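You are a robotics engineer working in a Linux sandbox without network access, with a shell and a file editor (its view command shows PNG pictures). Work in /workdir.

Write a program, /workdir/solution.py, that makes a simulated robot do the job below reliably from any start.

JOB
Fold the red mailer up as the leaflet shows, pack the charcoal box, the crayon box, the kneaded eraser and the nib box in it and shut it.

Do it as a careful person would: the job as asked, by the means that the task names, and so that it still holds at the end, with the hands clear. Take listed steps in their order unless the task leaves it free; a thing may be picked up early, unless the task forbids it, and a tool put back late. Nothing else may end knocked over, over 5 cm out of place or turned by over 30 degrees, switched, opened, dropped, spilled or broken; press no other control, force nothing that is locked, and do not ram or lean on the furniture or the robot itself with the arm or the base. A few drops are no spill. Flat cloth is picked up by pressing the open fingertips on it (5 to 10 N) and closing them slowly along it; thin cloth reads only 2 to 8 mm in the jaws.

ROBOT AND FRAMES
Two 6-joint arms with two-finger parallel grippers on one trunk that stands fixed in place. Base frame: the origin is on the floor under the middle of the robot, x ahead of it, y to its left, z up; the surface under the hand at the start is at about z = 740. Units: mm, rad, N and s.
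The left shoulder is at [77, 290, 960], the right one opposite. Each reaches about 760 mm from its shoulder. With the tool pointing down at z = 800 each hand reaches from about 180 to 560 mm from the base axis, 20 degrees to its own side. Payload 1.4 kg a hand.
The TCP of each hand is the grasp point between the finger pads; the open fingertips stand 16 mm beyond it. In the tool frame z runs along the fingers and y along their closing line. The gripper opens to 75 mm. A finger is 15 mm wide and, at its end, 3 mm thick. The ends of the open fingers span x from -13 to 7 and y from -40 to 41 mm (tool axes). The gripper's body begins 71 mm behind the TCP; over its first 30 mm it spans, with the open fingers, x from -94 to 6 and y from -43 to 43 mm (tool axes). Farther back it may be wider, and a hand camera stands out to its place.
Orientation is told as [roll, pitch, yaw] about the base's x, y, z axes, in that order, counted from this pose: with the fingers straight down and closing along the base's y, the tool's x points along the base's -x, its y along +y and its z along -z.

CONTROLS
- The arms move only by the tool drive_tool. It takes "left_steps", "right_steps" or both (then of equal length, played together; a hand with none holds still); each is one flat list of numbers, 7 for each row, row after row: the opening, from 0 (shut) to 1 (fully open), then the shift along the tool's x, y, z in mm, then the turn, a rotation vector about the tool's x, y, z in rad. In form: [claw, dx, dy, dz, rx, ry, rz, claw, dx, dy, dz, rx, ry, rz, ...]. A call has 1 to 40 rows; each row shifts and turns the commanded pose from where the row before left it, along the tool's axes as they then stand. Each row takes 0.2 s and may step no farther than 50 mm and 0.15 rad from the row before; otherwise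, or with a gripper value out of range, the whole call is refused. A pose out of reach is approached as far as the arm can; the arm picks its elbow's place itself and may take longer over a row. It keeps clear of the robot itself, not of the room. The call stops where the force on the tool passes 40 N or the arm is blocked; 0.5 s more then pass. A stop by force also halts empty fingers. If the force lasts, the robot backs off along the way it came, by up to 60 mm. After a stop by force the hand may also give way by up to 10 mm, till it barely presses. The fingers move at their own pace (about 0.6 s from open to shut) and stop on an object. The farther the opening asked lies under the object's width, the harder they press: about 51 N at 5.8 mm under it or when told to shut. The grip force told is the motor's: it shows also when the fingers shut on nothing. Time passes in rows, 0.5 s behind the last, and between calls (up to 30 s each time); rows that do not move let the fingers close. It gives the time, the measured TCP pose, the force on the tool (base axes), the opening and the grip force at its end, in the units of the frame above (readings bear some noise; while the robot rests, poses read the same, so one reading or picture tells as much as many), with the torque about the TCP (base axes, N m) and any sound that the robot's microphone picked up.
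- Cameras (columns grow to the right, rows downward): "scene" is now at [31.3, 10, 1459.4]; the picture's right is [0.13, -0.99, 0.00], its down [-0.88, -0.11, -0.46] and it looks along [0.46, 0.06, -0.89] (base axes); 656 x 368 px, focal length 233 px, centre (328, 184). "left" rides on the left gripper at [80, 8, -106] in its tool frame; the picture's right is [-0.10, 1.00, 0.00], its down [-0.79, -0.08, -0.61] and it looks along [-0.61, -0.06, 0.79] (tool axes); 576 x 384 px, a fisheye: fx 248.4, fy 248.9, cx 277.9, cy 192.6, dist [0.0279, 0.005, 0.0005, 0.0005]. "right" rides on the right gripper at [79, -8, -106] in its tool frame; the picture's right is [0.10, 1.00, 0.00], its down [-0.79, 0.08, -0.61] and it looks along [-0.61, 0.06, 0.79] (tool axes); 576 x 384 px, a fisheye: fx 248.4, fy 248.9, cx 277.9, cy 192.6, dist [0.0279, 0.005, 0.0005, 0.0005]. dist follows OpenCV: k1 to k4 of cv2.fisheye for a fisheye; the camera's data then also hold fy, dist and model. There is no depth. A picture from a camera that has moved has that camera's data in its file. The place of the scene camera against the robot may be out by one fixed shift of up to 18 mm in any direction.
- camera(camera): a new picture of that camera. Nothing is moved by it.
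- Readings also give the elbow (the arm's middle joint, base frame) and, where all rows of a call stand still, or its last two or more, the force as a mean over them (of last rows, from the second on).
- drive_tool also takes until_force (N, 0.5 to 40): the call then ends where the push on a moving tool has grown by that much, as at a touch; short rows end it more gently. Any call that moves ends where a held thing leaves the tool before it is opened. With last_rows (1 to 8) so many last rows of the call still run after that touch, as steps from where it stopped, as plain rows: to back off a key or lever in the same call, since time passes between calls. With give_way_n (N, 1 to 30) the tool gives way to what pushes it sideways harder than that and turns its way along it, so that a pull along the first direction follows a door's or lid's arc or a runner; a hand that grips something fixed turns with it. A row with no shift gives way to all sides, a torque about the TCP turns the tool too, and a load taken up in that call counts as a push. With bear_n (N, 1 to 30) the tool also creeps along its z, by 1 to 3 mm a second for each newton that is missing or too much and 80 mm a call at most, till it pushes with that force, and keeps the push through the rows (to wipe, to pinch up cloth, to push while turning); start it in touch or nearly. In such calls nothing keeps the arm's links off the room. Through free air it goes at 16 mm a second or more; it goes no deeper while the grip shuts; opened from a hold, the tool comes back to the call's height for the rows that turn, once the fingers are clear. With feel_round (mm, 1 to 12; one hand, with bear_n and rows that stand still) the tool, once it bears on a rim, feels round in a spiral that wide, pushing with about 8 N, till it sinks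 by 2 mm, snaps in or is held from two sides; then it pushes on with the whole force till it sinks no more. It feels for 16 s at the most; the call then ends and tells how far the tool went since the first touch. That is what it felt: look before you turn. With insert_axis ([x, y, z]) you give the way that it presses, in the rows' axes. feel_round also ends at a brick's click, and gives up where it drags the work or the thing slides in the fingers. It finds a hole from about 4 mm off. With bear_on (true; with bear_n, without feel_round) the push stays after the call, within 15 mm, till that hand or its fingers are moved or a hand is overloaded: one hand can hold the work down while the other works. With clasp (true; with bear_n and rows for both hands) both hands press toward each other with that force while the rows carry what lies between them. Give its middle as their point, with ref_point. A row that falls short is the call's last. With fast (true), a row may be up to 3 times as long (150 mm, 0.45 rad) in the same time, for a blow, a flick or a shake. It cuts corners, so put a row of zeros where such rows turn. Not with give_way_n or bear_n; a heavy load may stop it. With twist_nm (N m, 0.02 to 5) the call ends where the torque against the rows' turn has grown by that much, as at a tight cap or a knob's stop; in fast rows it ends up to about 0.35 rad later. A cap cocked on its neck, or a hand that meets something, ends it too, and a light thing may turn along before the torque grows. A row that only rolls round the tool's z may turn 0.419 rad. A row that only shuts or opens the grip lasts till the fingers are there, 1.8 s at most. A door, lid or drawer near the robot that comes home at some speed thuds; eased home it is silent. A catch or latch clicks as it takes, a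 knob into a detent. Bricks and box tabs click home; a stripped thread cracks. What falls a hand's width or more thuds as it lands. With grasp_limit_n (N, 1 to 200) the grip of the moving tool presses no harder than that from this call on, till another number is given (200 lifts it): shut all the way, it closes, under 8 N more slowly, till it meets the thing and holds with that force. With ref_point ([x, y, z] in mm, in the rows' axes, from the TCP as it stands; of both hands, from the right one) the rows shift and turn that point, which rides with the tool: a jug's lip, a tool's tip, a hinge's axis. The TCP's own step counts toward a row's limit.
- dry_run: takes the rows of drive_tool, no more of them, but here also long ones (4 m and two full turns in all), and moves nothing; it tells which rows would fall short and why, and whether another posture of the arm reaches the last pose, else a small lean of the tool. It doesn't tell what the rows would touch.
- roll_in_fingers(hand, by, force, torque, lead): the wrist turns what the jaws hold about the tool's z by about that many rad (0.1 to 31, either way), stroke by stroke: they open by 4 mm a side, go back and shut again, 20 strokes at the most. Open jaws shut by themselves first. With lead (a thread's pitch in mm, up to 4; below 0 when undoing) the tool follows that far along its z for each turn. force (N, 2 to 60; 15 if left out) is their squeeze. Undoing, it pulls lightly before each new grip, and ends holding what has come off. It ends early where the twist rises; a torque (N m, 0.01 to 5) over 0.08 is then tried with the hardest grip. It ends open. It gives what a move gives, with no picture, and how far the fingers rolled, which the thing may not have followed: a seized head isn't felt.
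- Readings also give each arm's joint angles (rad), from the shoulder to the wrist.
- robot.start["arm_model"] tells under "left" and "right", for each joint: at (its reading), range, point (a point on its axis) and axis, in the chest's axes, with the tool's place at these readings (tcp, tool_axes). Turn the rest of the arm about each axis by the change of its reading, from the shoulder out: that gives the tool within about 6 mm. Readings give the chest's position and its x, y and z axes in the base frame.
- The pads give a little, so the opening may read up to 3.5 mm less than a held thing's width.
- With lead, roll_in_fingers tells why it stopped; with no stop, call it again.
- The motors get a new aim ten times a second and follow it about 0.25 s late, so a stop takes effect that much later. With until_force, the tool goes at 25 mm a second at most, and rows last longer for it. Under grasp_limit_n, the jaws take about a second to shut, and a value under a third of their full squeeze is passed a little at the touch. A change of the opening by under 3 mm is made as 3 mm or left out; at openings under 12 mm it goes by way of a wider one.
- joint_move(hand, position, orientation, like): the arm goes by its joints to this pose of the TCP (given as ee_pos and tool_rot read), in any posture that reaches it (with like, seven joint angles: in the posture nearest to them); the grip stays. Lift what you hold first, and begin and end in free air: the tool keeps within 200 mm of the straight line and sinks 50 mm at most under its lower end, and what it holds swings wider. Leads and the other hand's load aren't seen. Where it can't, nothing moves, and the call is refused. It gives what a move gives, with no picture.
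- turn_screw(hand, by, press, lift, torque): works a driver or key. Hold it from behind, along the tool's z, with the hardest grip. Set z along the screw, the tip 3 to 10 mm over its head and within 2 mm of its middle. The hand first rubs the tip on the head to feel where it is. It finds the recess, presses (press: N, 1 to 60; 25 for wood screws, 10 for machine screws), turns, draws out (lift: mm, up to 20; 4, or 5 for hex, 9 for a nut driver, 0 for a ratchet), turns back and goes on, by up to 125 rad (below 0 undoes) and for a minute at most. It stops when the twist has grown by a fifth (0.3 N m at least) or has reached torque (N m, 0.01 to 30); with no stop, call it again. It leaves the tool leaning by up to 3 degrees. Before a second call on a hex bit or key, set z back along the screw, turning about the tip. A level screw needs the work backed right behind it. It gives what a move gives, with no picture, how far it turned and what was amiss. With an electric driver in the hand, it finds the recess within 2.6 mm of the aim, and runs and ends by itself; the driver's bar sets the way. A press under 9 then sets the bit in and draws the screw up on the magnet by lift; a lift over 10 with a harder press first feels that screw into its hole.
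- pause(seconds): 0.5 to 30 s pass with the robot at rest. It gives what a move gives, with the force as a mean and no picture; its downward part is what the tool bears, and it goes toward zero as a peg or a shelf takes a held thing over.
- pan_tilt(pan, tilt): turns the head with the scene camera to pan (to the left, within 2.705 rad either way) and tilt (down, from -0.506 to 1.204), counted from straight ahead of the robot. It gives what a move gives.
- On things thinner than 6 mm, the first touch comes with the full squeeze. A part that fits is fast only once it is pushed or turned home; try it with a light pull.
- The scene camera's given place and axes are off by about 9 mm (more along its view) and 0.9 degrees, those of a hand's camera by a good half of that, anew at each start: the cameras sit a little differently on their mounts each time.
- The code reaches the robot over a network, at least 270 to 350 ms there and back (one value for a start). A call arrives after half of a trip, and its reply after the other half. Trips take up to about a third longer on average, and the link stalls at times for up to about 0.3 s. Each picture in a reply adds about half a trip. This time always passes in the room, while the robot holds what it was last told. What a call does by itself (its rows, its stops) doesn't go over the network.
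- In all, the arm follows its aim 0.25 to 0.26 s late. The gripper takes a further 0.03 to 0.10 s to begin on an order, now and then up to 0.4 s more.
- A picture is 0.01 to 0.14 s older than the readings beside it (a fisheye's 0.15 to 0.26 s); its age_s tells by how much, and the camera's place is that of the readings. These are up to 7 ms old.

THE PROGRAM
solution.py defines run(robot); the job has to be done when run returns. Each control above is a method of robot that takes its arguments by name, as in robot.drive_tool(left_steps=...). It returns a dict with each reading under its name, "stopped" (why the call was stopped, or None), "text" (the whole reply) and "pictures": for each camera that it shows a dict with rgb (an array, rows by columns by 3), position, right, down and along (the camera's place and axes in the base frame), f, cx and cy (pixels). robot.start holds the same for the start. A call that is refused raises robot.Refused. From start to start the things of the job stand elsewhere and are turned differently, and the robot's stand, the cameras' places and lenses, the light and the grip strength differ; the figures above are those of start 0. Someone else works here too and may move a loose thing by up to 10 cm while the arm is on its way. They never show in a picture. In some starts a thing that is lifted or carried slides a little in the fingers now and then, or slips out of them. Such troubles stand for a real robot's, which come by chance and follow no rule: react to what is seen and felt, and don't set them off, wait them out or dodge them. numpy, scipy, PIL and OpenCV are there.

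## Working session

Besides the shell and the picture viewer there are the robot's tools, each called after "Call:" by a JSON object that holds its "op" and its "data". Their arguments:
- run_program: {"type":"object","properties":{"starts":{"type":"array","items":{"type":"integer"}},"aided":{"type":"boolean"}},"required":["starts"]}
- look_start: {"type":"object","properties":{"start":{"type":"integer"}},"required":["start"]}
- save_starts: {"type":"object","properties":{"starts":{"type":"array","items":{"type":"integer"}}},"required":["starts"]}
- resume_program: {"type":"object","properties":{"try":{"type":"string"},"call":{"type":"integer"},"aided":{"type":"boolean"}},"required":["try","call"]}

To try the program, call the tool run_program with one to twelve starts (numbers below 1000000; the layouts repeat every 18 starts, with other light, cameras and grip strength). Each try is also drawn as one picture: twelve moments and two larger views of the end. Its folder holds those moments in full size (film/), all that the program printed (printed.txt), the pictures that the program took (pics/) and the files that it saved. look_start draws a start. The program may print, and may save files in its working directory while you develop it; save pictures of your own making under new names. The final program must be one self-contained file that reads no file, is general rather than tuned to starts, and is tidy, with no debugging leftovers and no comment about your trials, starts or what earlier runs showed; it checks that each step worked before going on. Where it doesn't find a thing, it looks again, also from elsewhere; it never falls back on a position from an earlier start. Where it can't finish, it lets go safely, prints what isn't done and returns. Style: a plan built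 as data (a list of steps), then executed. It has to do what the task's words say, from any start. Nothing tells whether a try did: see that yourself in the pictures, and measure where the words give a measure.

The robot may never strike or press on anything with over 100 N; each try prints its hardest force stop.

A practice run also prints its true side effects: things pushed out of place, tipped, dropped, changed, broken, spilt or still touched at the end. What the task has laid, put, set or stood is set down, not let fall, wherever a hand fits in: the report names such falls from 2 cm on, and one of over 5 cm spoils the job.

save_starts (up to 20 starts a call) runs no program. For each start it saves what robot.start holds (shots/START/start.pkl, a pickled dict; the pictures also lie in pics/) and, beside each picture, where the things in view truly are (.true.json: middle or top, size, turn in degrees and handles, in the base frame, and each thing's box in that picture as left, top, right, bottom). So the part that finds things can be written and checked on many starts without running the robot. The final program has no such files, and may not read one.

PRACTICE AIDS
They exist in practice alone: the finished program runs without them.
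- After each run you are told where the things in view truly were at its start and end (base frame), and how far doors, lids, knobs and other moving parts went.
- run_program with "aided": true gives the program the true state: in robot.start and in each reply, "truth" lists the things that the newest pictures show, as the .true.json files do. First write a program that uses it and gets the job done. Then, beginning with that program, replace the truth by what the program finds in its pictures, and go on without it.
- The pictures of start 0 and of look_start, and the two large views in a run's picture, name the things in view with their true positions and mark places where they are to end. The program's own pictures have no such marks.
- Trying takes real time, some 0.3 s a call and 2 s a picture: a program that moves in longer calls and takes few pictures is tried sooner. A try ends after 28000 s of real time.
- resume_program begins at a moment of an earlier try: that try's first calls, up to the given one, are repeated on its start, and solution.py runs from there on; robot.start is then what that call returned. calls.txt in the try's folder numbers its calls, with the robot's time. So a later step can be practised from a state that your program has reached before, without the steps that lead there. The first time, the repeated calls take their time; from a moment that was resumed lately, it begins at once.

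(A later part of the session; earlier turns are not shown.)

```bash
cd /workdir && ls && wc -l src/*.py && cat go.sh && cat out.sh
```

```text
build.sh
geo0.py
go.sh
out.sh
pics
runs
shots
solution.py
src
src_0733
src_0810
src_1130
start0
tools
x.sh
   166 src/arm.py
     2 src/cal1.py
    30 src/calib.py
    32 src/cam.py
    37 src/dev.py
    67 src/devjob.py
    60 src/devjob_old.py
    47 src/exp1.py
    42 src/exp2.py
    63 src/exp3.py
    16 src/exp4.py
    99 src/eyes.py
    94 src/flap.py
   149 src/items.py
   125 src/job.py
   105 src/kin.py
   119 src/lid.py
    43 src/m1.py
    56 src/m2.py
    13 src/m3.py
    10 src/m4.py
    11 src/m5.py
     2 src/m6.py
    11 src/m7.py
    15 src/m8.py
    94 src/model.py
    75 src/plan.py
     3 src/res.py
    30 src/shape.py
   196 src/sides.py
    46 src/spot.py
   145 src/survey.py
   164 src/track.py
   178 src/walls.py
  2345 total
#!/bin/bash
# go.sh [run call]   (LAST=n limits the plan)
cd /workdir; python tools/res.py $1 $2; ./build.sh kin.py cam.py model.py calib.py shape.py eyes.py track.py spot.py arm.py flap.py job.py survey.py walls.py sides.py lid.py items.py plan.py dev.py res.py devjob.py
#!/bin/bash
# out.sh [start [run]]
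cd /workdir/runs; r=${2:-$(ls | tail -1 | cut -c1-3)}
if [ -z "$1" ]; then for d in ${r}_*; do echo "##### $d"; grep -v '^ *[0-9]* TEXT \[.sound' $d/out.txt | tail -${N:-8} | cut -c1-${W:-200}; done; else cut -c1-${W:-200} ${r}_start$1/out.txt; fi
```

```bash
cd /workdir && cat src/plan.py src/job.py
```

```text
Step = namedtuple('Step', 'name act creases done tries')


def bent(crease, least):
    return lambda job: job.angles[crease] >= least


PLAN = [
    Step('find the mailer and measure the arms', measure_arms, [], lambda job: job.measured, 3),
    Step('find the things to pack', find_items, [], lambda job: job.leftmost, 2),
    Step('make room', park, [], lambda job: not misplaced(job), 8),
    Step('slide the mailer round', slide_round, list(SPOTS), lambda job: job.lies_at(job.sideways(), 15, 7), 16),
    Step("lift the front wall's edge", partial(lift_edge, name='front', hand='right'), ['front'], bent('front', LIFTED), 5),
    Step("lift the lid's edge", partial(lift_edge, name='tuck', hand='left'), ['tuck'], bent('tuck', LIFTED), 5),
    Step('raise the back wall', raise_back, ['back', 'lid', 'tuck', 'back ear L', 'back ear R'], bent('back', 81), 4),
    Step('raise the front wall', raise_front, ['front'], bent('front', 38), 3),
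    Step('turn the front wall to the robot', turn_round, [], partial(can_hold, s=1), 4),
    *[Step('fold the %s %s ear in' % (WORKER[s], wall), partial(fold_ear, s=s, wall=wall), [wall + ' ear' + TAG[s]],
           bent(wall + ' ear' + TAG[s], 65), 3) for s in (1, -1) for wall in ('front', 'back')],
    *[Step('roll the %s wall in' % WORKER[s], partial(fold_side, s=s), ['outer' + TAG[s], 'top' + TAG[s]],
           lambda job, s=s: s in job.clicked, 4) for s in (-1, 1)],
    Step("fold the lid's tuck flap", partial(tip_tuck, s=1), ['lid', 'tuck'], bent('tuck', 68), 3),
    *[Step("fold the lid's %s wing" % WORKER[s], partial(fold_wing, s=s), ['lid', 'wing' + TAG[s]],
           bent('wing' + TAG[s], 83), 3) for s in (1, -1)],
    *[Step('pack the ' + name, partial(pack, name=name), [], lambda job, name=name: name in job.packed, 4)
      for name in SLOTS],
    Step('shut the lid', partial(shut, s=1), ['lid', 'tuck'], bent('lid', 79), 1),
]


def back_off(job):
    """Eases off, opens the jaws a little and draws both hands back along their fingers and to their sides."""
    for hand in sorted(HANDS, key=lambda hand: hand == job.holder):
        arm = job.arms[hand]
        way = arm.here(arm.goal.opening)
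        opened = way.but(opening=arm.width + 20)
        with suppress(Trouble):
            job.move({hand: [way, opened, opened, opened.but(-45 * way.R[:, 2])]}, 10, grasp_limit_n=200)
        with suppress(Trouble):
            job.home(hand)
            job.settle(hand)
    if job.holder:
        job.holder, job.angles['front'] = None, job.front_rest


def attempt(job, step, act):
    try:
        act(job)
    except Trouble as trouble:
        print('%s: %s' % (step.name, trouble))
        job.tell([f.name + ':%d' % f.lineno for f in traceback.extract_tb(trouble.__traceback__)][1:5])
        back_off(job)


def carry_out(job, step):
    """Tries a step till it is seen to be done; tells whether it is."""
    for _ in range(step.tries):
        if job.views and step.done(job):
            break
        job.begin(step)
        if job.views or not job.measured:
            attempt(job, step, step.act)
        if job.measured and not job.views:
            attempt(job, step, lambda job: job.look(*step.creases))
    return job.views and step.done(job)


def run(robot):
    job = Job(robot)
    for number, step in enumerate(PLAN):
        if not carry_out(job, step):
            back_off(job)
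            print('Not done: ' + '; '.join(step.name for step in PLAN[number:]))
            return
    print('The mailer is folded, packed and shut.')
BENCH = pose(None, (0, 0, TABLE))


def upright(camera):
    return tool(EZ, unit(np.asarray(camera) * [1, 1, 0]))


def toward_shoulder(hand, at):
    return unit([60.0 - at[0], 300.0 * SIDE[hand] - at[1], 0.0])


def easiest(options, least=0.06):
    """Of (merit, choice) pairs, the best choice."""
    merit, choice = max(options, key=lambda option: option[0], default=(-1.0, None))
    if merit < least:
        raise Trouble('it lies out of reach')
    return choice


class Job(Rig):
    """The arms together with what is known of the mailer: its pose and its creases' angles."""

    def __init__(self, robot):
        super().__init__(robot)
        self.measured, self.box, self.angles = False, None, dict.fromkeys(PANELS, 0.0)
        self.holder, self.front_rest = None, 0.0
        self.misses = Counter()
        self.items, self.packed, self.clicked = {}, set(), set()
        self.far = self.near = self.leftmost = None
        self.flaws = {'scene': np.zeros(6), **{hand: arm.flaws for hand, arm in self.arms.items()}}

    def shot(self, camera):
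        return Shot(camera, self.robot.camera(camera=camera)['pictures'][camera], self.arms)

    def view(self, camera):
        return self.shot(camera).view(self.flaws)

    def outlooks(self):
        """Views from the head and the free hands: first from their places at the sides, then from elsewhere."""
        free = [hand for hand in HANDS if not self.arms[hand].goal.force.any()]
        self.home(*free)
        for x, y, z in ((300, 420, 170), (450, 340, 220), (300, 230, 240), (340, 300, 160)):
            yield [self.view(camera) for camera in ('scene', *free)]
            spots = {hand: (x, y * SIDE[hand], z) for hand in free}
            self.travel({hand: [Way(upright(toward_shoulder(hand, at)), at, 0)] * 3 for hand, at in spots.items()}, 110, BENCH)

    def look(self, *creases):
        """Finds the mailer anew; the named creases may have moved far."""
        for least, views in zip((0.72, 0.68, 0.64, 0.6), self.outlooks()):
            share, box, angles = track(views, self.box, self.angles, creases)
            self.share = share
            if share > least:
                self.views, self.box, self.angles = views, box, angles
                return
        raise Trouble('the mailer is not seen clearly')

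    def lies_at(self, goal, within, degrees):
        return (np.linalg.norm(self.box[:3, 3] - goal[:3, 3]) < within
                and abs(place_of(inv(goal) @ self.box)[2]) < np.radians(degrees))

    def sideways(self):
        """Where the long walls are raised: with the front wall to the right and the lid to the left."""
        return placed(min(max(430.0, self.near + 150), self.far - 245), -75, 100)

    def facing(self):
        """Where the rest is done: with the front wall toward the robot."""
        return on_table(min(415.0, self.far - 195), 0, -np.pi / 2)

    def room(self, hand, ways, box=None):
        """The least ease of some ways, counting also the table's edge, the leaflet and the other hand's place."""
        least, box = np.inf, self.box if box is None else box
        for way in ways:
            T = box @ way.pose
            least = min(least, ease(hand, T))
            if least < 0:
                break
            if way.force.any():
                q, _, lead = self.arms[hand].solve(way.carried(box))
                least = min(least, ease(hand, forward(hand, q + lead)) - 0.05)
            x, y, z = np.vstack(arm_parts(hand, T, 0)[:-2]).T
            edge = apply(T, TIP)[0] - self.near if way.at[2] < 10 else np.inf
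            least = min(least, min(edge, self.far - (x - 0.15 * (z - TABLE)).max(), 220 + (y * SIDE[hand]).min()) / 100)
        return least

    def clear_height(self):
        return 50.0 if self.angles['front'] < 8 else 100.0

    def go(self, hand, *ways, speed=25.0, frame=None, **options):
        self.move({hand: ways}, speed, self.box if frame is None else frame, **options)

    def goal(self, hand):
        return self.arms[hand].goal.carried(inv(self.box))

    def where(self, hand, point=TIP):
        return apply(inv(self.box) @ self.arms[hand].now(), point)

    def travel(self, goals, height=0.0, frame=None, **options):
        """Takes hands through the air, no lower than a height, the wrists turning joint by joint."""
        paths = {}
        for hand, ways in goals.items():
            ways = [way.carried(self.box if frame is None else frame) for way in ways]
            ends = [self.arms[hand].goal.free().about(TIP), ways[0].about(TIP)]
            a, b = [way.but(max(0.0, TABLE + height - way.at[2]) * EZ) for way in ends]
            qa, qb = [joints(hand, way.pose)[0] for way in (a, b)]
            paths[hand] = [a] + [b.but((1 - t) * (a.at - b.at), R=forward(hand, qa + t * (qb - qa))[:3, :3])
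                                 for t in (0.25, 0.5, 0.75)] + [b] + ways
        self.move(paths, 40.0, **options)

    def home(self, *hands):
        ways = {hand: Way(upright(-EX), (340, 300 * SIDE[hand], TABLE + 160), 0) for hand in hands}
        away = {hand: [way] * 2 for hand, way in ways.items() if np.abs(self.arms[hand].goal.pose - way.pose).max() > 0.01}
        if away:
            self.travel(away, 110, np.eye(4))

    def stand_aside(self, *hands):
        self.travel({hand: [Way(upright(swung(-EX, EY, 45 * SIDE[hand])), (290, 440 * SIDE[hand], 200), 0)] * 3
                     for hand in hands or HANDS}, 110, BENCH)

    def bent(self, name, angle):
        """Notes where a crease springs back to from an angle."""
        self.angles[name] = max(self.angles[name], 0.68 * angle - 15)

    def let_up(self, hand, shift=70 * EZ):
        way = self.goal(hand)
        self.go(hand, way.free(), way.free(6 * EZ), way.free(14 * EZ), way.free(shift))
```

```bash
cd /workdir && cat src/kin.py src/cam.py src/model.py src/calib.py src/shape.py
```

```text
import copy
import re
from collections import Counter, namedtuple
from contextlib import suppress
from functools import cache, partial
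from itertools import product

import numpy as np
import cv2
from scipy.ndimage import gaussian_filter1d
from scipy.spatial.transform import Rotation as Rot

HANDS = ('left', 'right')
SIDE = {'left': 1.0, 'right': -1.0}
DOWN = np.diag([-1.0, 1.0, -1.0])
EX, EY, EZ = np.eye(3)
UPPER, FORE, FORE_BEND, WRIST, PALM, CRANK = 264.0, 252.2, 0.2402, 74.0, 166.3, 44.0
Q_LOW = np.array([-2.58, -1.53, 0.04, -1.53, 0.04, -2.05])
Q_HIGH = np.array([3.01, 2.05, 3.05, 1.53, 3.10, 2.05])


def unit(v):
    v = np.asarray(v, float)
    return v / np.linalg.norm(v)


def turn(v):
    return cv2.Rodrigues(np.asarray(v, float))[0]


def rotvec(R):
    return Rot.from_matrix(R).as_rotvec()


def pose(R=None, p=(0, 0, 0)):
    T = np.eye(4)
    if R is not None:
        T[:3, :3] = R
    T[:3, 3] = p
    return T


def inv(T):
    return pose(T[:3, :3].T, -T[:3, :3].T @ T[:3, 3])


def apply(T, points):
    return np.asarray(points, float) @ T[:3, :3].T + T[:3, 3]


def read_pose(reply, hand):
    return pose(Rot.from_euler('xyz', reply[hand + '_tool_rot']).as_matrix() @ DOWN, reply[hand + '_ee_pos'])


def chain(hand, q):
    """Tool pose, joint axes and points on them for six joint angles."""
    s = SIDE[hand]
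    out = np.array([np.cos(q[0]), -s * np.sin(q[0]), 0.0])
    n = np.array([-out[1], out[0], 0.0])

    def way(a):
        return np.sin(a) * out + np.cos(a) * EZ
    foot = np.array([60.0, 300.0 * s, 960.0])
    shoulder = foot + 20.0 * out
    elbow = shoulder + UPPER * way(q[1])
    wrist = elbow + FORE * way(q[1] + q[2] - FORE_BEND)
    pitch = q[1] + q[2] + q[3]
    d, a = way(pitch), way(pitch - np.pi / 2)
    knuckle = wrist + WRIST * d
    R = turn(s * a * (q[4] - np.pi / 2)) @ np.column_stack([-a, n, d]) @ turn(-s * q[5] * EZ)
    T = pose(R, knuckle + PALM * R[:, 2] + CRANK * R[:, 0])
    axes = np.array([-s * EZ, n, n, n, s * a, -s * R[:, 2]])
    return T, axes, np.array([foot, shoulder, elbow, wrist, knuckle, knuckle])


def forward(hand, q):
    return chain(hand, q)[0]


def jacobian(hand, q):
    T, axes, points = chain(hand, q)
    return np.vstack([np.cross(axes, T[:3, 3] - points).T, axes.T])


def joints(hand, T):
    """Joint angles for a tool pose and how far (rad) they are from the nearest limit."""
    s = SIDE[hand]
    R = T[:3, :3]
    k = T[:3, 3] - PALM * R[:, 2] - CRANK * R[:, 0] - np.array([60.0, 300.0 * s, 960.0])
    out = unit([k[0], k[1], 0.0])
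    n = np.array([-out[1], out[0], 0.0])
    pitch = np.arctan2(R[:, 2] @ out, R[2, 2]) % (2 * np.pi)
    d = np.sin(pitch) * out + np.cos(pitch) * EZ
    a = -np.cos(pitch) * out + np.sin(pitch) * EZ
    swing = np.arcsin(np.clip(R[:, 2] @ n, -1, 1))
    rest = (turn(a * swing) @ np.column_stack([-a, n, d])).T @ R
    w = k - WRIST * d - 20.0 * out
    r = np.linalg.norm(w)
    c = (r * r - UPPER ** 2 - FORE ** 2) / (2 * UPPER * FORE)
    bend = np.arccos(np.clip(c, -1, 1))
    q1 = np.arctan2(w @ out, w[2]) - np.arctan2(FORE * np.sin(bend), UPPER + FORE * np.cos(bend))
    q2 = bend + FORE_BEND
    q = np.array([-s * np.arctan2(out[1], out[0]), q1, q2, pitch - q1 - q2,
                  np.pi / 2 + s * swing, -s * np.arctan2(rest[1, 0], rest[0, 0])])
    return q, min((q - Q_LOW).min(), (Q_HIGH - q).min(), (UPPER + FORE - 8.0 - r) / 200.0)
def camera_pose(picture):
    u, _, vt = np.linalg.svd(np.column_stack([picture['right'], picture['down'], picture['along']]))
    return pose(u @ vt, picture['position'])


def project(picture, p):
    """Pixels of points that are given in the camera's own axes."""
    r = np.maximum(np.hypot(p[..., 0], p[..., 1]), 1e-9)
    if 'dist' in picture:
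        t = np.arctan2(r, p[..., 2])
        k, t2 = picture['dist'], t * t
        scale = t * (1 + t2 * (k[0] + t2 * (k[1] + t2 * (k[2] + t2 * k[3])))) / r
    else:
        scale = 1.0 / np.maximum(p[..., 2], 1e-3)
    return np.stack([picture['cx'] - 0.5 + picture['f'] * scale * p[..., 0],
                     picture['cy'] - 0.5 + picture.get('fy', picture['f']) * scale * p[..., 1]], -1)


def rays(picture, pixels):
    """Unit directions, in the camera's own axes, of pixels."""
    pixels = np.asarray(pixels, float)
    x = (pixels[..., 0] + 0.5 - picture['cx']) / picture['f']
    y = (pixels[..., 1] + 0.5 - picture['cy']) / picture.get('fy', picture['f'])
    d = np.maximum(np.hypot(x, y), 1e-9)
    if 'dist' in picture:
        t, k = d.copy(), picture['dist']
        for _ in range(8):
            t2 = t * t
            t = d / (1 + t2 * (k[0] + t2 * (k[1] + t2 * (k[2] + t2 * k[3]))))
    else:
        t = np.arctan(d)
    return np.stack([x / d * np.sin(t), y / d * np.sin(t), np.cos(t)], -1)
TABLE, CARD = 740.0, 3.0


def mirrored(half):
    return half + [(-x, y) for x, y in half[::-1]]


def blank():
    """The mailer's panels, flat: name -> parent, point on the crease, crease axis, outline."""
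    panels = {
        'floor': (None, (0, 51.6), -EX, mirrored([(98.2, -51.6), (98.2, 51.6)])),
        'front': ('floor', (0, -51.6), -EX,
                  mirrored([(4, -93.6), (9, -97.5), (10.5, -103.7), (94.8, -103.7), (94.8, -51.6)])),
        'back': ('floor', (0, 51.6), EX, mirrored([(94.8, 51.6), (94.8, 104.5)])),
        'lid': ('back', (0, 104.5), EX, mirrored([(86.9, 104.5), (86.9, 203.8)])),
        'tuck': ('lid', (0, 203.8), EX,
                 mirrored([(82.3, 203.8), (81.6, 232.0), (77.5, 241.0), (69.5, 247.3), (60.0, 249.4)])),
    }
    ear = [(94.8, 54.7), (138.0, 54.7), (141.5, 58.0), (141.5, 85.9), (115.4, 100.8), (94.8, 101.5)]
    for tag, s in (('L', -1), ('R', 1)):
        for name, parent, crease, outline in (
                ('front ear', 'front', 94.8, [(x, -y) for x, y in ear[::-1]]),
                ('back ear', 'back', 94.8, ear),
                ('outer', 'floor', 98.2, [(98.2, -52.6), (151.2, -52.6), (151.2, 52.6), (98.2, 52.6)]),
                ('top', 'outer ' + tag, 151.2, [(151.2, -48.8), (158.2, -48.6), (158.2, 48.6), (151.2, 48.8)]),
                ('inner', 'top ' + tag, 158.2, [(158.2, -48.6), (207.9, -45.5), (207.9, 45.5), (158.2, 48.6)]),
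                ('wing', 'lid', 86.9, [(86.9, 107.5), (99.3, 109.6), (113.4, 121.4), (130.0, 147.4),
                                       (130.0, 181.0), (86.9, 196.4)])):
            panels[name + ' ' + tag] = (parent, (s * crease, 0), -s * EY, [(s * x, y) for x, y in outline[::s]])
    return {name: (parent, np.array([*at, 0.0]), axis, np.array([(x, y, 0.0) for x, y in outline]))
            for name, (parent, at, axis, outline) in panels.items()}


PANELS = blank()


def frames(angles):
    """Each panel's flat coordinates -> the box's axes (origin on the table), for crease angles in degrees."""
    out = {}
    for name, (parent, at, axis, _) in PANELS.items():
        R = turn(axis * np.radians(angles.get(name, 0.0)))
        out[name] = (out[parent] if parent else pose(None, CARD / 2 * EZ)) @ pose(R, at - R @ at)
    return out


def on_table(x, y, yaw):
    return pose(turn(yaw * EZ), (x, y, TABLE))


def place_of(T):
    return np.array([T[0, 3], T[1, 3], np.arctan2(T[1, 0], T[0, 0])])


def along_outline(outline, step, margin):
    """Points along a panel's outline, and the outline's direction at each."""
    points, ways = [], []
    for a, b in zip(outline, np.roll(outline, -1, 0)):
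        length = np.linalg.norm(b - a)
        if length > 2 * margin:
            t = np.linspace(margin, length - margin, int(length / step) + 2)
            points.append(a + t[:, None] * (b - a) / length)
            ways.append(np.tile((b - a) / length, (len(t), 1)))
    return np.vstack(points), np.vstack(ways)


def rims():
    """Points round every panel of the flat blank: place, direction, the panel's number, and whether card ends there."""
    points, ways = zip(*[along_outline(outline, 5.0, 3.0) for *_, outline in PANELS.values()])
    owners = np.repeat(np.arange(len(PANELS)), list(map(len, points)))
    points, ways = np.vstack(points), np.vstack(ways)
    cut = np.array([all(cv2.pointPolygonTest(outline[:, :2].astype(np.float32), (float(x), float(y)), True) < -3.5
                        for *_, outline in PANELS.values()) for x, y, _ in points + 5.0 * np.cross(ways, EZ)])
    crease = np.any([(np.abs(np.cross(points - at, axis)[:, 2]) < 0.3) & np.isin(owners, [k, NAMES.index(parent)])
                     for k, (parent, at, axis, _) in enumerate(PANELS.values()) if parent], 0)
    return points, ways, owners, cut, crease


def panel_map():
    """The number of the panel, counted from 1, at each millimetre of the flat blank."""
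    numbers = np.zeros((2 * MAP_REACH + 1, 2 * MAP_REACH + 1), np.uint8)
    for k, (*_, outline) in enumerate(PANELS.values()):
        cv2.fillPoly(numbers, [(outline[:, 1::-1] + MAP_REACH).round().astype(np.int32)], k + 1)
    return numbers


def hangs_on(name):
    return [name] + hangs_on(PANELS[name][0]) if name else []


NAMES, MAP_REACH = list(PANELS), 260
RIM, RIM_WAYS, RIM_PANEL, RIM_OPEN, RIM_CREASE = rims()
PANEL_MAP = panel_map()
MOVED_BY = np.array([[crease in hangs_on(name) for crease in NAMES[1:]] for name in NAMES])
FLAT_EDGES = RIM[RIM_OPEN] + CARD * EZ, RIM_WAYS[RIM_OPEN]
LINK_MASS = np.array([1.5, 1.0, 0.45, 0.4, 0.6])
STIFFNESS = np.array([80.0, 80.0, 80.0, 10.0, 10.0, 10.0])
FLAWS = {'zero': (np.zeros(6), [0.015, 0.012, 0.012, 0.04, 0.04, 0.02]),
         'sag': (0.053 / STIFFNESS, 0.012 / STIFFNESS),
         'play': (np.array([2.2, 2.2, 2.2, 1.3, 1.3, 1.3]) * 1e-3, [6e-4] * 6),
         'stand': (np.zeros(6), [0.005, 0.005, 0.005, 6, 6, 3]),
         'mount': (np.zeros(6), [0.008, 0.008, 0.008, 4, 4, 4]),
         'lens': (np.zeros(3), [1.5, 1.5, 1.0])}
FLAW_MEAN, FLAW_SPREAD = [np.concatenate([v[i] for v in FLAWS.values()]) for i in (0, 1)]


def twist(x):
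    return pose(turn(x[:3]), x[3:6])


def gravity(hand, q):
    """The torque (N m) that the arm's own weight puts on each joint."""
    T, axes, at = chain(hand, q)
    centres = np.array([(at[1] + at[2]) / 2, (at[2] + at[3]) / 2, 0.2 * at[3] + 0.8 * at[4],
                        at[4] + 20 * T[:3, 2], at[4] + 75 * T[:3, 2] + 8 * T[:3, 0]])
    load = np.triu(np.ones((6, 5)), -1) * LINK_MASS
    lever = load @ centres - load.sum(1)[:, None] * at
    return 9.81e-3 * (axes[:, 1] * lever[:, 0] - axes[:, 0] * lever[:, 1])


def true_pose(hand, flaws, q, load):
    """Where the tool truly is when the motors read q and the joints bear this load."""
    middle = pose(None, (400, 0, TABLE))
    return (middle @ twist(flaws[18:24]) @ inv(middle)
            @ forward(hand, q + flaws[:6] + flaws[6:12] * load + flaws[12:18] * np.tanh(load / 0.05)))
def block(xs, ys, zs):
    return np.array([(x, y, z) for x in xs for y in ys for z in zs], float)


def rod(a, b, radius):
    u = unit(np.cross(b - a, [0.3, 0.5, 0.1]))
    v = np.cross(unit(b - a), u)
    return np.array([end + radius * (np.cos(t) * u + np.sin(t) * v)
                     for end in (a, b) for t in np.arange(8) * np.pi / 4])


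def hand_parts(hand, width):
    """The hand as the corners of convex parts, in tool axes."""
    cuts = [(16, -6, 7, 2.5), (0, -17, 7.5, 4), (-24, -38, 9, 10), (-36, -55, 9.5, 15), (-47, -94, 10, 20),
            (-64, -94, 10, 24)]
    parts = [np.vstack([block((x0, x1), (s * width / 2, s * (width / 2 + thick)), [z]) for z, x0, x1, thick in pair])
             for s in (-1, 1) for pair in zip(cuts, cuts[1:])]
    y = 8 * SIDE[hand]
    return parts + [block((-94, 10), (-43, 43), (-82, -55)), block((-94, -70), (-18, 18), (-112, -82)),
                    rod(np.array([-44, 0, -82]), np.array([-44, 0, -195]), 31),
                    block((-20, 72), (y - 8, y + 8), (-126, -114)), block((68, 100), (y - 15, y + 15), (-136, -104))]


def arm_parts(hand, T, width):
    """The hand, wrist and arm as convex parts in the base frame."""
    _, axes, at = chain(hand, joints(hand, T)[0])
    out = SIDE[hand] * axes[4]
    return [apply(T, part) for part in hand_parts(hand, width)] + [
        rod(at[4] + 25 * out, at[4] + 90 * out, 32), rod(at[3] - 36 * axes[3], at[3] + 36 * axes[3], 36),
        rod(at[3], at[4] + 60 * out, 30), rod(at[2], at[3], 68), rod(at[1], at[2], 60)]
```

```bash
cd /workdir && cat src/eyes.py src/track.py src/spot.py
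```

```text
def sample(image, pixels):
    if not len(pixels):
        return np.zeros(pixels.shape[:-1] + image.shape[2:], np.float32)
    flat = np.asarray(pixels, np.float32).reshape(len(pixels), -1, 2)
    return cv2.remap(image, flat, None, cv2.INTER_LINEAR).reshape(pixels.shape[:-1] + image.shape[2:])


def slopes(f, x, steps):
    r = f(x)
    return r, np.column_stack([(f(x + d) - r) / s for d, s in zip(np.diag(steps), steps)])


def disc(radius):
    return cv2.getStructuringElement(cv2.MORPH_ELLIPSE, (2 * radius + 1, 2 * radius + 1))


def table_grid(xs, ys, height):
    return np.dstack([*np.meshgrid(xs, ys, indexing='ij'), np.full((len(xs), len(ys)), TABLE + height)])


class View:
    """A picture, its camera's true pose, and which of its pixels the robot does not hide."""

    def __init__(self, name, picture, camera):
        self.name, self.picture, self.camera = name, picture, camera
        self.rgb = picture['rgb'].astype(np.float32)
        r, g, b = cv2.split(self.rgb)
        self.redness = r - (g + b) / 2
        r, g, b = cv2.split(cv2.GaussianBlur(self.rgb, (0, 0), 0.8))
        self.red = ((r > 1.45 * g + 6) & (r > 1.35 * b + 6) & (g - b < 0.2 * (r - b) + 4)).astype(np.float32)
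        self.reds = np.dstack([r - g, (r - g) / (r + g + 10)])
        rows, columns = np.indices(r.shape)
        rim = 278 if 'dist' in picture else np.inf
        self.clear = (np.hypot(columns - picture['cx'], rows - picture['cy']) < rim).astype(np.float32)

    def pixels(self, points):
        return project(self.picture, apply(inv(self.camera), points))

    def turned(self, spin):
        other = copy.copy(self)
        other.camera = self.camera @ pose(turn(spin))
        return other

    def hide(self, parts, margin):
        mask = np.zeros(self.clear.shape, np.uint8)
        for part in parts:
            p = apply(inv(self.camera), (part[:, None] + part).reshape(-1, 3) / 2)
            p = p[p[:, 2] > 0.1 * np.linalg.norm(p, axis=1)]
            if len(p):
                cv2.fillConvexPoly(mask, cv2.convexHull(project(self.picture, p).round().astype(np.int32)), 1)
        self.clear *= 1 - cv2.dilate(mask, disc(margin))

    def at(self, image, points):
        return sample(image, self.pixels(points))

    def red_ends(self, pixels, normals, window):
        """For each pixel, the sharpest end of red along its outward normal, and whether there is one."""
        t = np.arange(-window - 3, window + 3.1, 0.25)
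        profile = sample(self.redness, pixels[:, None] + t[None, :, None] * normals[:, None])
        fall = -4 * gaussian_filter1d(profile, 5, axis=1, order=1)[:, 12:-12]
        best = fall.argmax(1)
        found = pixels + (t[12:-12][best] - 0.25)[:, None] * normals
        good = (fall.max(1) > 4) & (best > 0) & (best < fall.shape[1] - 1)
        return found, good & (sample(self.clear, found) > 0.99) & (sample(self.clear, pixels) > 0.99)


def with_lens(picture, lens):
    return dict(picture, cx=picture['cx'] + lens[0], cy=picture['cy'] + lens[1], f=picture['f'] + lens[2],
                fy=picture.get('fy', picture['f']) + lens[2])


def edge_normals(picture, points, ways):
    pixels = project(picture, points)
    d = project(picture, points + 0.5 * ways) - pixels
    return pixels, np.column_stack([-d[:, 1], d[:, 0]]) / np.maximum(np.linalg.norm(d, axis=1), 1e-9)[:, None]


class Shot:
    """A picture together with the arms' readings when it was taken."""

    def __init__(self, name, picture, arms):
        self.name, self.picture = name, picture
        self.states = {hand: (arm.q, arm.load(), arm.width) for hand, arm in arms.items()}
        if name in arms:
            self.mount = arms[name].mount
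            self.states[name] = (joints(name, camera_pose(picture) @ inv(self.mount))[0], *self.states[name][1:])

    def camera(self, flaws):
        if self.name not in HANDS:
            return camera_pose(self.picture) @ twist(flaws)
        return true_pose(self.name, flaws, *self.states[self.name][:2]) @ twist(flaws[24:30]) @ self.mount

    def view(self, flaws):
        own = flaws[self.name]
        view = View(self.name, with_lens(self.picture, own[30:]) if self.name in HANDS else self.picture, self.camera(own))
        for hand, (q, load, width) in self.states.items():
            parts = arm_parts(hand, true_pose(hand, flaws[hand], q, load), width)
            view.hide(parts[:13] if hand == self.name else parts, 7 if self.name in HANDS else 4)
        return view
SURVEY_XS, SURVEY_YS = np.arange(100.0, 900.0, 4.0), np.arange(-460.0, 460.0, 4.0)
WATCHED = ('front', 'back', 'lid', 'tuck', 'wing L', 'wing R')


def panel_poses(box, angles):
    return box @ np.array(list(frames(angles).values()))


def hits(panels, eye, points):
    """For each panel and each line from an eye to a point, how far along it they meet (1 is at the point)."""
    back = np.linalg.inv(panels)
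    start, ways = back[:, :3, :3] @ eye + back[:, :3, 3], back[:, :3, :3] @ (points - eye).T
    t = -start[:, 2:] / (ways[:, 2] + 1e-9)
    x, y = [np.clip(start[:, i, None] + t * ways[:, i] + MAP_REACH + 0.5, 0, 2 * MAP_REACH).astype(int) for i in (0, 1)]
    return np.where((PANEL_MAP[x, y] == 1 + np.arange(len(panels))[:, None]) & (t > 0), t, np.inf)


class Outline:
    """The mailer's edges that a view should show: where red ends, and cut edges that cross red card as stripes."""

    def __init__(self, view, panels):
        self.view, eye, own = view, view.camera[:3, 3], panels[RIM_PANEL]
        points, ways = [np.einsum('nij,nj->ni', own[:, :3, :3], v) for v in (RIM, RIM_WAYS)]
        points, face = points + own[:, :3, 3], own[:, :3, 2]
        distance = np.linalg.norm(eye - points, axis=1)
        toward = (eye - points) / distance[:, None]
        beyond = np.cross(ways, face)
        facing, edge_on = np.sign((face * toward).sum(1))[:, None], (beyond * toward).sum(1)
        ways, outward = ways * facing, np.cross(ways * facing, toward)
        across = np.linalg.norm(outward, axis=1) + 1e-9
        before = hits(panels, eye, points - 1.5 * beyond)
        before[RIM_PANEL, np.arange(len(RIM))] = np.inf
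        beside = hits(panels, eye, points + 1.8 * outward / across[:, None]).min(0)
        stripe = np.isfinite(beside)
        points = points + CARD / 2 * facing * ~stripe[:, None] * face
        pixels, normals = edge_normals(view.picture, apply(inv(view.camera), points), ways @ view.camera[:3, :3])
        keep = ((before.min(0) > 1) & (beside > 1 - 2.0 / distance) & (across > 0.3) & (distance > 110)
                & (toward @ view.camera[:3, 2] < -0.2) & (sample(view.clear, pixels) > 0.99)
                & (~stripe | (~RIM_CREASE & (edge_on > 0.3))))
        reach = 1.3 + stripe * view.picture['f'] * CARD / 2 * edge_on / across / distance
        self.probes = (reach[:, None] * np.where(stripe[:, None], [-1, 1, 0], [-1, -1, 1]))[keep]
        self.points, self.pixels, self.normals, self.panel = points[keep], pixels[keep], normals[keep], RIM_PANEL[keep]

    def response(self, offsets):
        """How much less red the picture is at each edge than beside it, at offsets along the edge's normal."""
        t = self.probes[:, None, :] + offsets[:, None]
        reds = sample(self.view.reds, self.pixels[:, None, None] + t[..., None] * self.normals[:, None, None])
        return reds[:, :, :2].min(2) - reds[:, :, 2]

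    def borne_out(self):
        return np.clip(self.response(np.array([-0.8, 0.0, 0.8]))[..., 1].max(1) / 0.12, 0, 1)

    def offsets(self, window):
        """How far off each edge is found, in pixels, and whether it is found."""
        t = np.arange(-window, window + 0.1, 0.2)
        fall, share = np.moveaxis(self.response(t), -1, 0)
        merit = fall * (share > 0.06) * (1 - 0.4 * (t / (window + 1)) ** 2)
        best = merit.argmax(1)
        return t[best], (merit.max(1) > 6) & (best > 0) & (best < len(t) - 1)

    def gradients(self):
        return np.column_stack([((self.view.pixels(self.points + 0.1 * e) - self.pixels) * self.normals).sum(1) / 0.1
                                for e in np.eye(3)])


def evidence(views, box, angles):
    """For each edge point that the views should show: how well they bear it out, and its panel's number."""
    panels = panel_poses(box, angles)
    outlines = [Outline(view, panels) for view in views]
    return np.concatenate([o.borne_out() for o in outlines]), np.concatenate([o.panel for o in outlines])


def covered(view, panels):
    """The red area, in square centimetres, that the panels cover in a view, less twice the area that is not red."""
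    mask = np.zeros(view.red.shape, np.uint8)
    pixels = view.pixels(np.einsum('nij,nj->ni', panels[RIM_PANEL, :3, :3], RIM) + panels[RIM_PANEL, :3, 3])
    for k in range(len(panels)):
        cv2.fillPoly(mask, [pixels[RIM_PANEL == k].round().astype(np.int32)], 1)
    scale = np.linalg.norm(view.camera[:3, 3] - panels[0, :3, 3]) / view.picture['f'] / 10
    return ((3 * view.red[mask > 0] - 2) * view.clear[mask > 0]).sum() * scale ** 2


def likeness(views, box, angles):
    return (evidence(views, box, angles)[0] - 0.4).sum() + 0.5 * sum(covered(v, panel_poses(box, angles)) for v in views)


def fit_mailer(views, box, angles, windows=(6, 4, 3, 2, 2)):
    """Refines the mailer's pose and creases; each camera may be turned a little, too."""
    n = len(NAMES) + 5
    spread = np.r_[0.01, 0.01, 0.1, 15, 15, 0.5, np.full(n - 6, np.radians(4)),
                   np.repeat([0.003 if view.name in HANDS else 0.001 for view in views], 3)]
    x = np.zeros(len(spread))

    def state():
        return (box @ twist(x[:6]), {**angles, **{name: angles[name] + np.degrees(d) for name, d in zip(NAMES[1:], x[6:n])}},
                [view.turned(spin) for view, spin in zip(views, x[n:].reshape(-1, 3))])
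    for window in windows:
        now, creases, turned = state()
        panels, rows, wanted = panel_poses(now, creases), [], []
        axes = np.array([T[:3, :3] @ PANELS[name][2] for name, T in zip(NAMES, panels)])[1:]
        hinges = np.array([apply(T, PANELS[name][1]) for name, T in zip(NAMES, panels)])[1:]
        for k, view in enumerate(turned):
            outline = Outline(view, panels)
            (off, found), g, p = outline.offsets(window if view.name in HANDS else 1 + window / 2), outline.gradients(), outline.points
            J = np.zeros((len(p), len(x)))
            J[:, :6] = np.hstack([np.cross(p - now[:3, 3], g) @ now[:3, :3], g @ now[:3, :3]])
            J[:, 6:n] = (np.cross(p[:, None] - hinges, g[:, None]) * axes).sum(2) * MOVED_BY[outline.panel]
            J[:, n + 3 * k:n + 3 * k + 3] = -np.cross(p - view.camera[:3, 3], g) @ view.camera[:3, :3]
            rows.append(J[found])
            wanted.append(off[found] + J[found] @ x)
        J, wanted = np.vstack(rows), np.concatenate(wanted)
        for scale in (window, window / 2, window / 3, window / 4):
            weighed = J.T / (1 + ((wanted - J @ x) / scale) ** 2) / 0.7 ** 2
            x = np.linalg.solve(weighed @ J + np.diag(spread ** -2.0), weighed @ wanted)
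    return state()


def find_mailer(view, box, angles, turns):
    """The mailer's rough pose, from the patch of table that it covers with red, and how well that matches."""
    eye, options = view.camera[:3, 3], []
    signs = view.at((2 * view.red - 1) * view.clear, table_grid(SURVEY_XS, SURVEY_YS, CARD))
    for yaw in place_of(box)[2] + np.radians(turns):
        shape = np.zeros((141, 141), np.uint8)
        for T, (*_, outline) in zip(panel_poses(on_table(*box[:2, 3], yaw), angles), PANELS.values()):
            sight = apply(T, outline) - eye
            patch = eye + sight * (TABLE + CARD - eye[2]) / sight[:, 2:] - box[:3, 3]
            cv2.fillPoly(shape, [(70 + patch[:, 1::-1] / 4).round().astype(np.int32)], 1)
        pattern = 2 * shape.astype(np.float32) - cv2.dilate(shape, disc(6))
        score = cv2.filter2D(signs, -1, pattern / np.abs(pattern).sum(), borderType=cv2.BORDER_CONSTANT)
        i, j = np.unravel_index(score.argmax(), score.shape)
        options.append((score[i, j], SURVEY_XS[i], SURVEY_YS[j], yaw))
    return on_table(*max(options)[1:]), max(options)[0]


def variants(angles, name):
    """The states that one crease can give; with its back wall half up, the blank may rock onto its lid."""
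    states = [{**angles, name: a, name.replace('top', 'inner'): a}
              for a in (np.arange(-55, 92, 2.0) if name == 'lid' else np.arange(-15, 91 if name[:5] in ('outer', 'top L', 'top R') else 112, 3.0))]
    if name == 'back':
        return [{**state, 'floor': rocked} for state in states for rocked in {0.0, state[name] * (12 < state[name] < 70)}]
    return states


def follow(views, box, angles, creases):
    """The mailer's state, with some creases sought over their whole range, and the share of its edges borne out."""
    angles, turned = dict(angles), views
    for _ in range(3 if creases else 2):
        for name in creases:
            angles = max(variants(angles, name),
                         key=lambda tried: likeness(turned, box, tried) - abs(tried[name] - angles[name]) / 40)
        fitted, found, turned = fit_mailer(views, box, angles)
        box = on_table(*place_of(fitted))
    angles.update({name: found[name] for name in (*WATCHED, *creases) if not name.startswith('top')})
    return evidence(turned, fitted, found)[0].mean(), box, angles


def track(views, box, angles, creases):
    """Follows the mailer from its last state; where that fits badly, seeks its place and all its creases anew."""
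    best = follow(views, box, angles, creases)
    for sought, least in ((creases, 0.8), ([name for name in NAMES[1:] if not name.startswith('inner')], 0.72)):
        if best[0] < least:
            rough = find_mailer(views[0], box, angles, range(0, 360, 4))[0]
            best = max([best] + [follow(views, at, angles, sought) for at in (rough, best[1])], key=lambda fit: fit[0])
    return best
ITEMS = {'kneaded eraser': (42.0, 32.0), 'nib box': (52.0, 26.0), 'charcoal box': (82.0, 32.0),
         'crayon box': (70.0, 30.0)}
ITEM_HEIGHT = 16.0
CONTRAST = {'kneaded eraser': 0.5, 'nib box': 0.35, 'charcoal box': 0.9, 'crayon box': 0.4}
PRINT = {'label': (0.46, -0.26, 0.10), 'brand': (0.24, 0.20, 0.38), 'above': (0.5, 0.14, 0.5), 'below': (0.5, -0.5, -0.3)}


def tint(name, rgb):
    """How much each pixel has of an item's colour, from 0 to 1."""
    r, g, b = np.moveaxis(rgb / (rgb.sum(-1, keepdims=True) + 30), -1, 0)
    share = {'kneaded eraser': np.minimum(b - r, 1.5 * (b - g)) / 0.08 - 0.6,
             'nib box': np.minimum(g - r, g - b) / 0.05 - 0.5,
             'crayon box': np.minimum(r - g, g - b) / 0.04 - 0.8,
             'charcoal box': 2.4 - np.ptp([r, g, b], axis=0) / 0.04}[name]
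    return np.clip(share, 0, 1)


def match_item(view, name, xs, ys, yaws, base=0.0):
    """The best match, on a grid of places, of an item's top with its white label: its merit and its pose."""
    step = xs[1] - xs[0]
    n = int(ITEMS[name][0] * 0.65 / step) + 1
    grid = table_grid(*[v[0] + step * np.arange(-n, len(v) + n) for v in (xs, ys)], base + ITEM_HEIGHT)
    rgb = view.at(view.rgb, grid)
    layers, options = np.dstack([np.log(rgb.min(2) + 25), tint(name, rgb), view.at(view.clear, grid)]), []
    for yaw in yaws:
        means = []
        for half, low, high in PRINT.values():
            corners = (block((-half, half), (low, high), [0])[[0, 1, 3, 2]] * (*ITEMS[name], 0)) @ turn(yaw * EZ).T
            patch = cv2.fillConvexPoly(np.zeros((8 * n + 4, 8 * n + 4), np.float32),
                                       (corners[:, 1::-1] * 4 / step + 4 * n + 1.5).round().astype(np.int32), 1)
            patch = cv2.resize(patch, None, fx=0.25, fy=0.25, interpolation=cv2.INTER_AREA)
            means.append(cv2.filter2D(layers, -1, patch / patch.sum())[n:-n, n:-n])
        (label, brand, above, below), colour, clear = np.moveaxis(means, -1, 0)
        contrast = label - np.maximum(above, below) + 0.5 * (brand - above)
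        merit = contrast / CONTRAST[name] * colour[2:].min(0) * (clear.min(0) > 0.97)
        i, j = np.unravel_index(merit.argmax(), merit.shape)
        options.append((merit[i, j], xs[i], ys[j], yaw))
    return max(options)[0], on_table(*max(options)[1:]) @ pose(None, base * EZ)


def spot_item(view, name, low, high, base=0.0):
    """An item's merit and pose within an area of the table."""
    _, rough = match_item(view, name, *[np.arange(a, b, 3.0) for a, b in zip(low, high)], np.radians(range(0, 360, 10)), base)
    x, y, yaw = place_of(rough)
    near, turns = np.arange(-9.0, 9.1), np.radians(np.arange(-12, 13, 2))
    return match_item(view, name, x + near, y + near, yaw + np.r_[turns, turns + np.pi], base)
```

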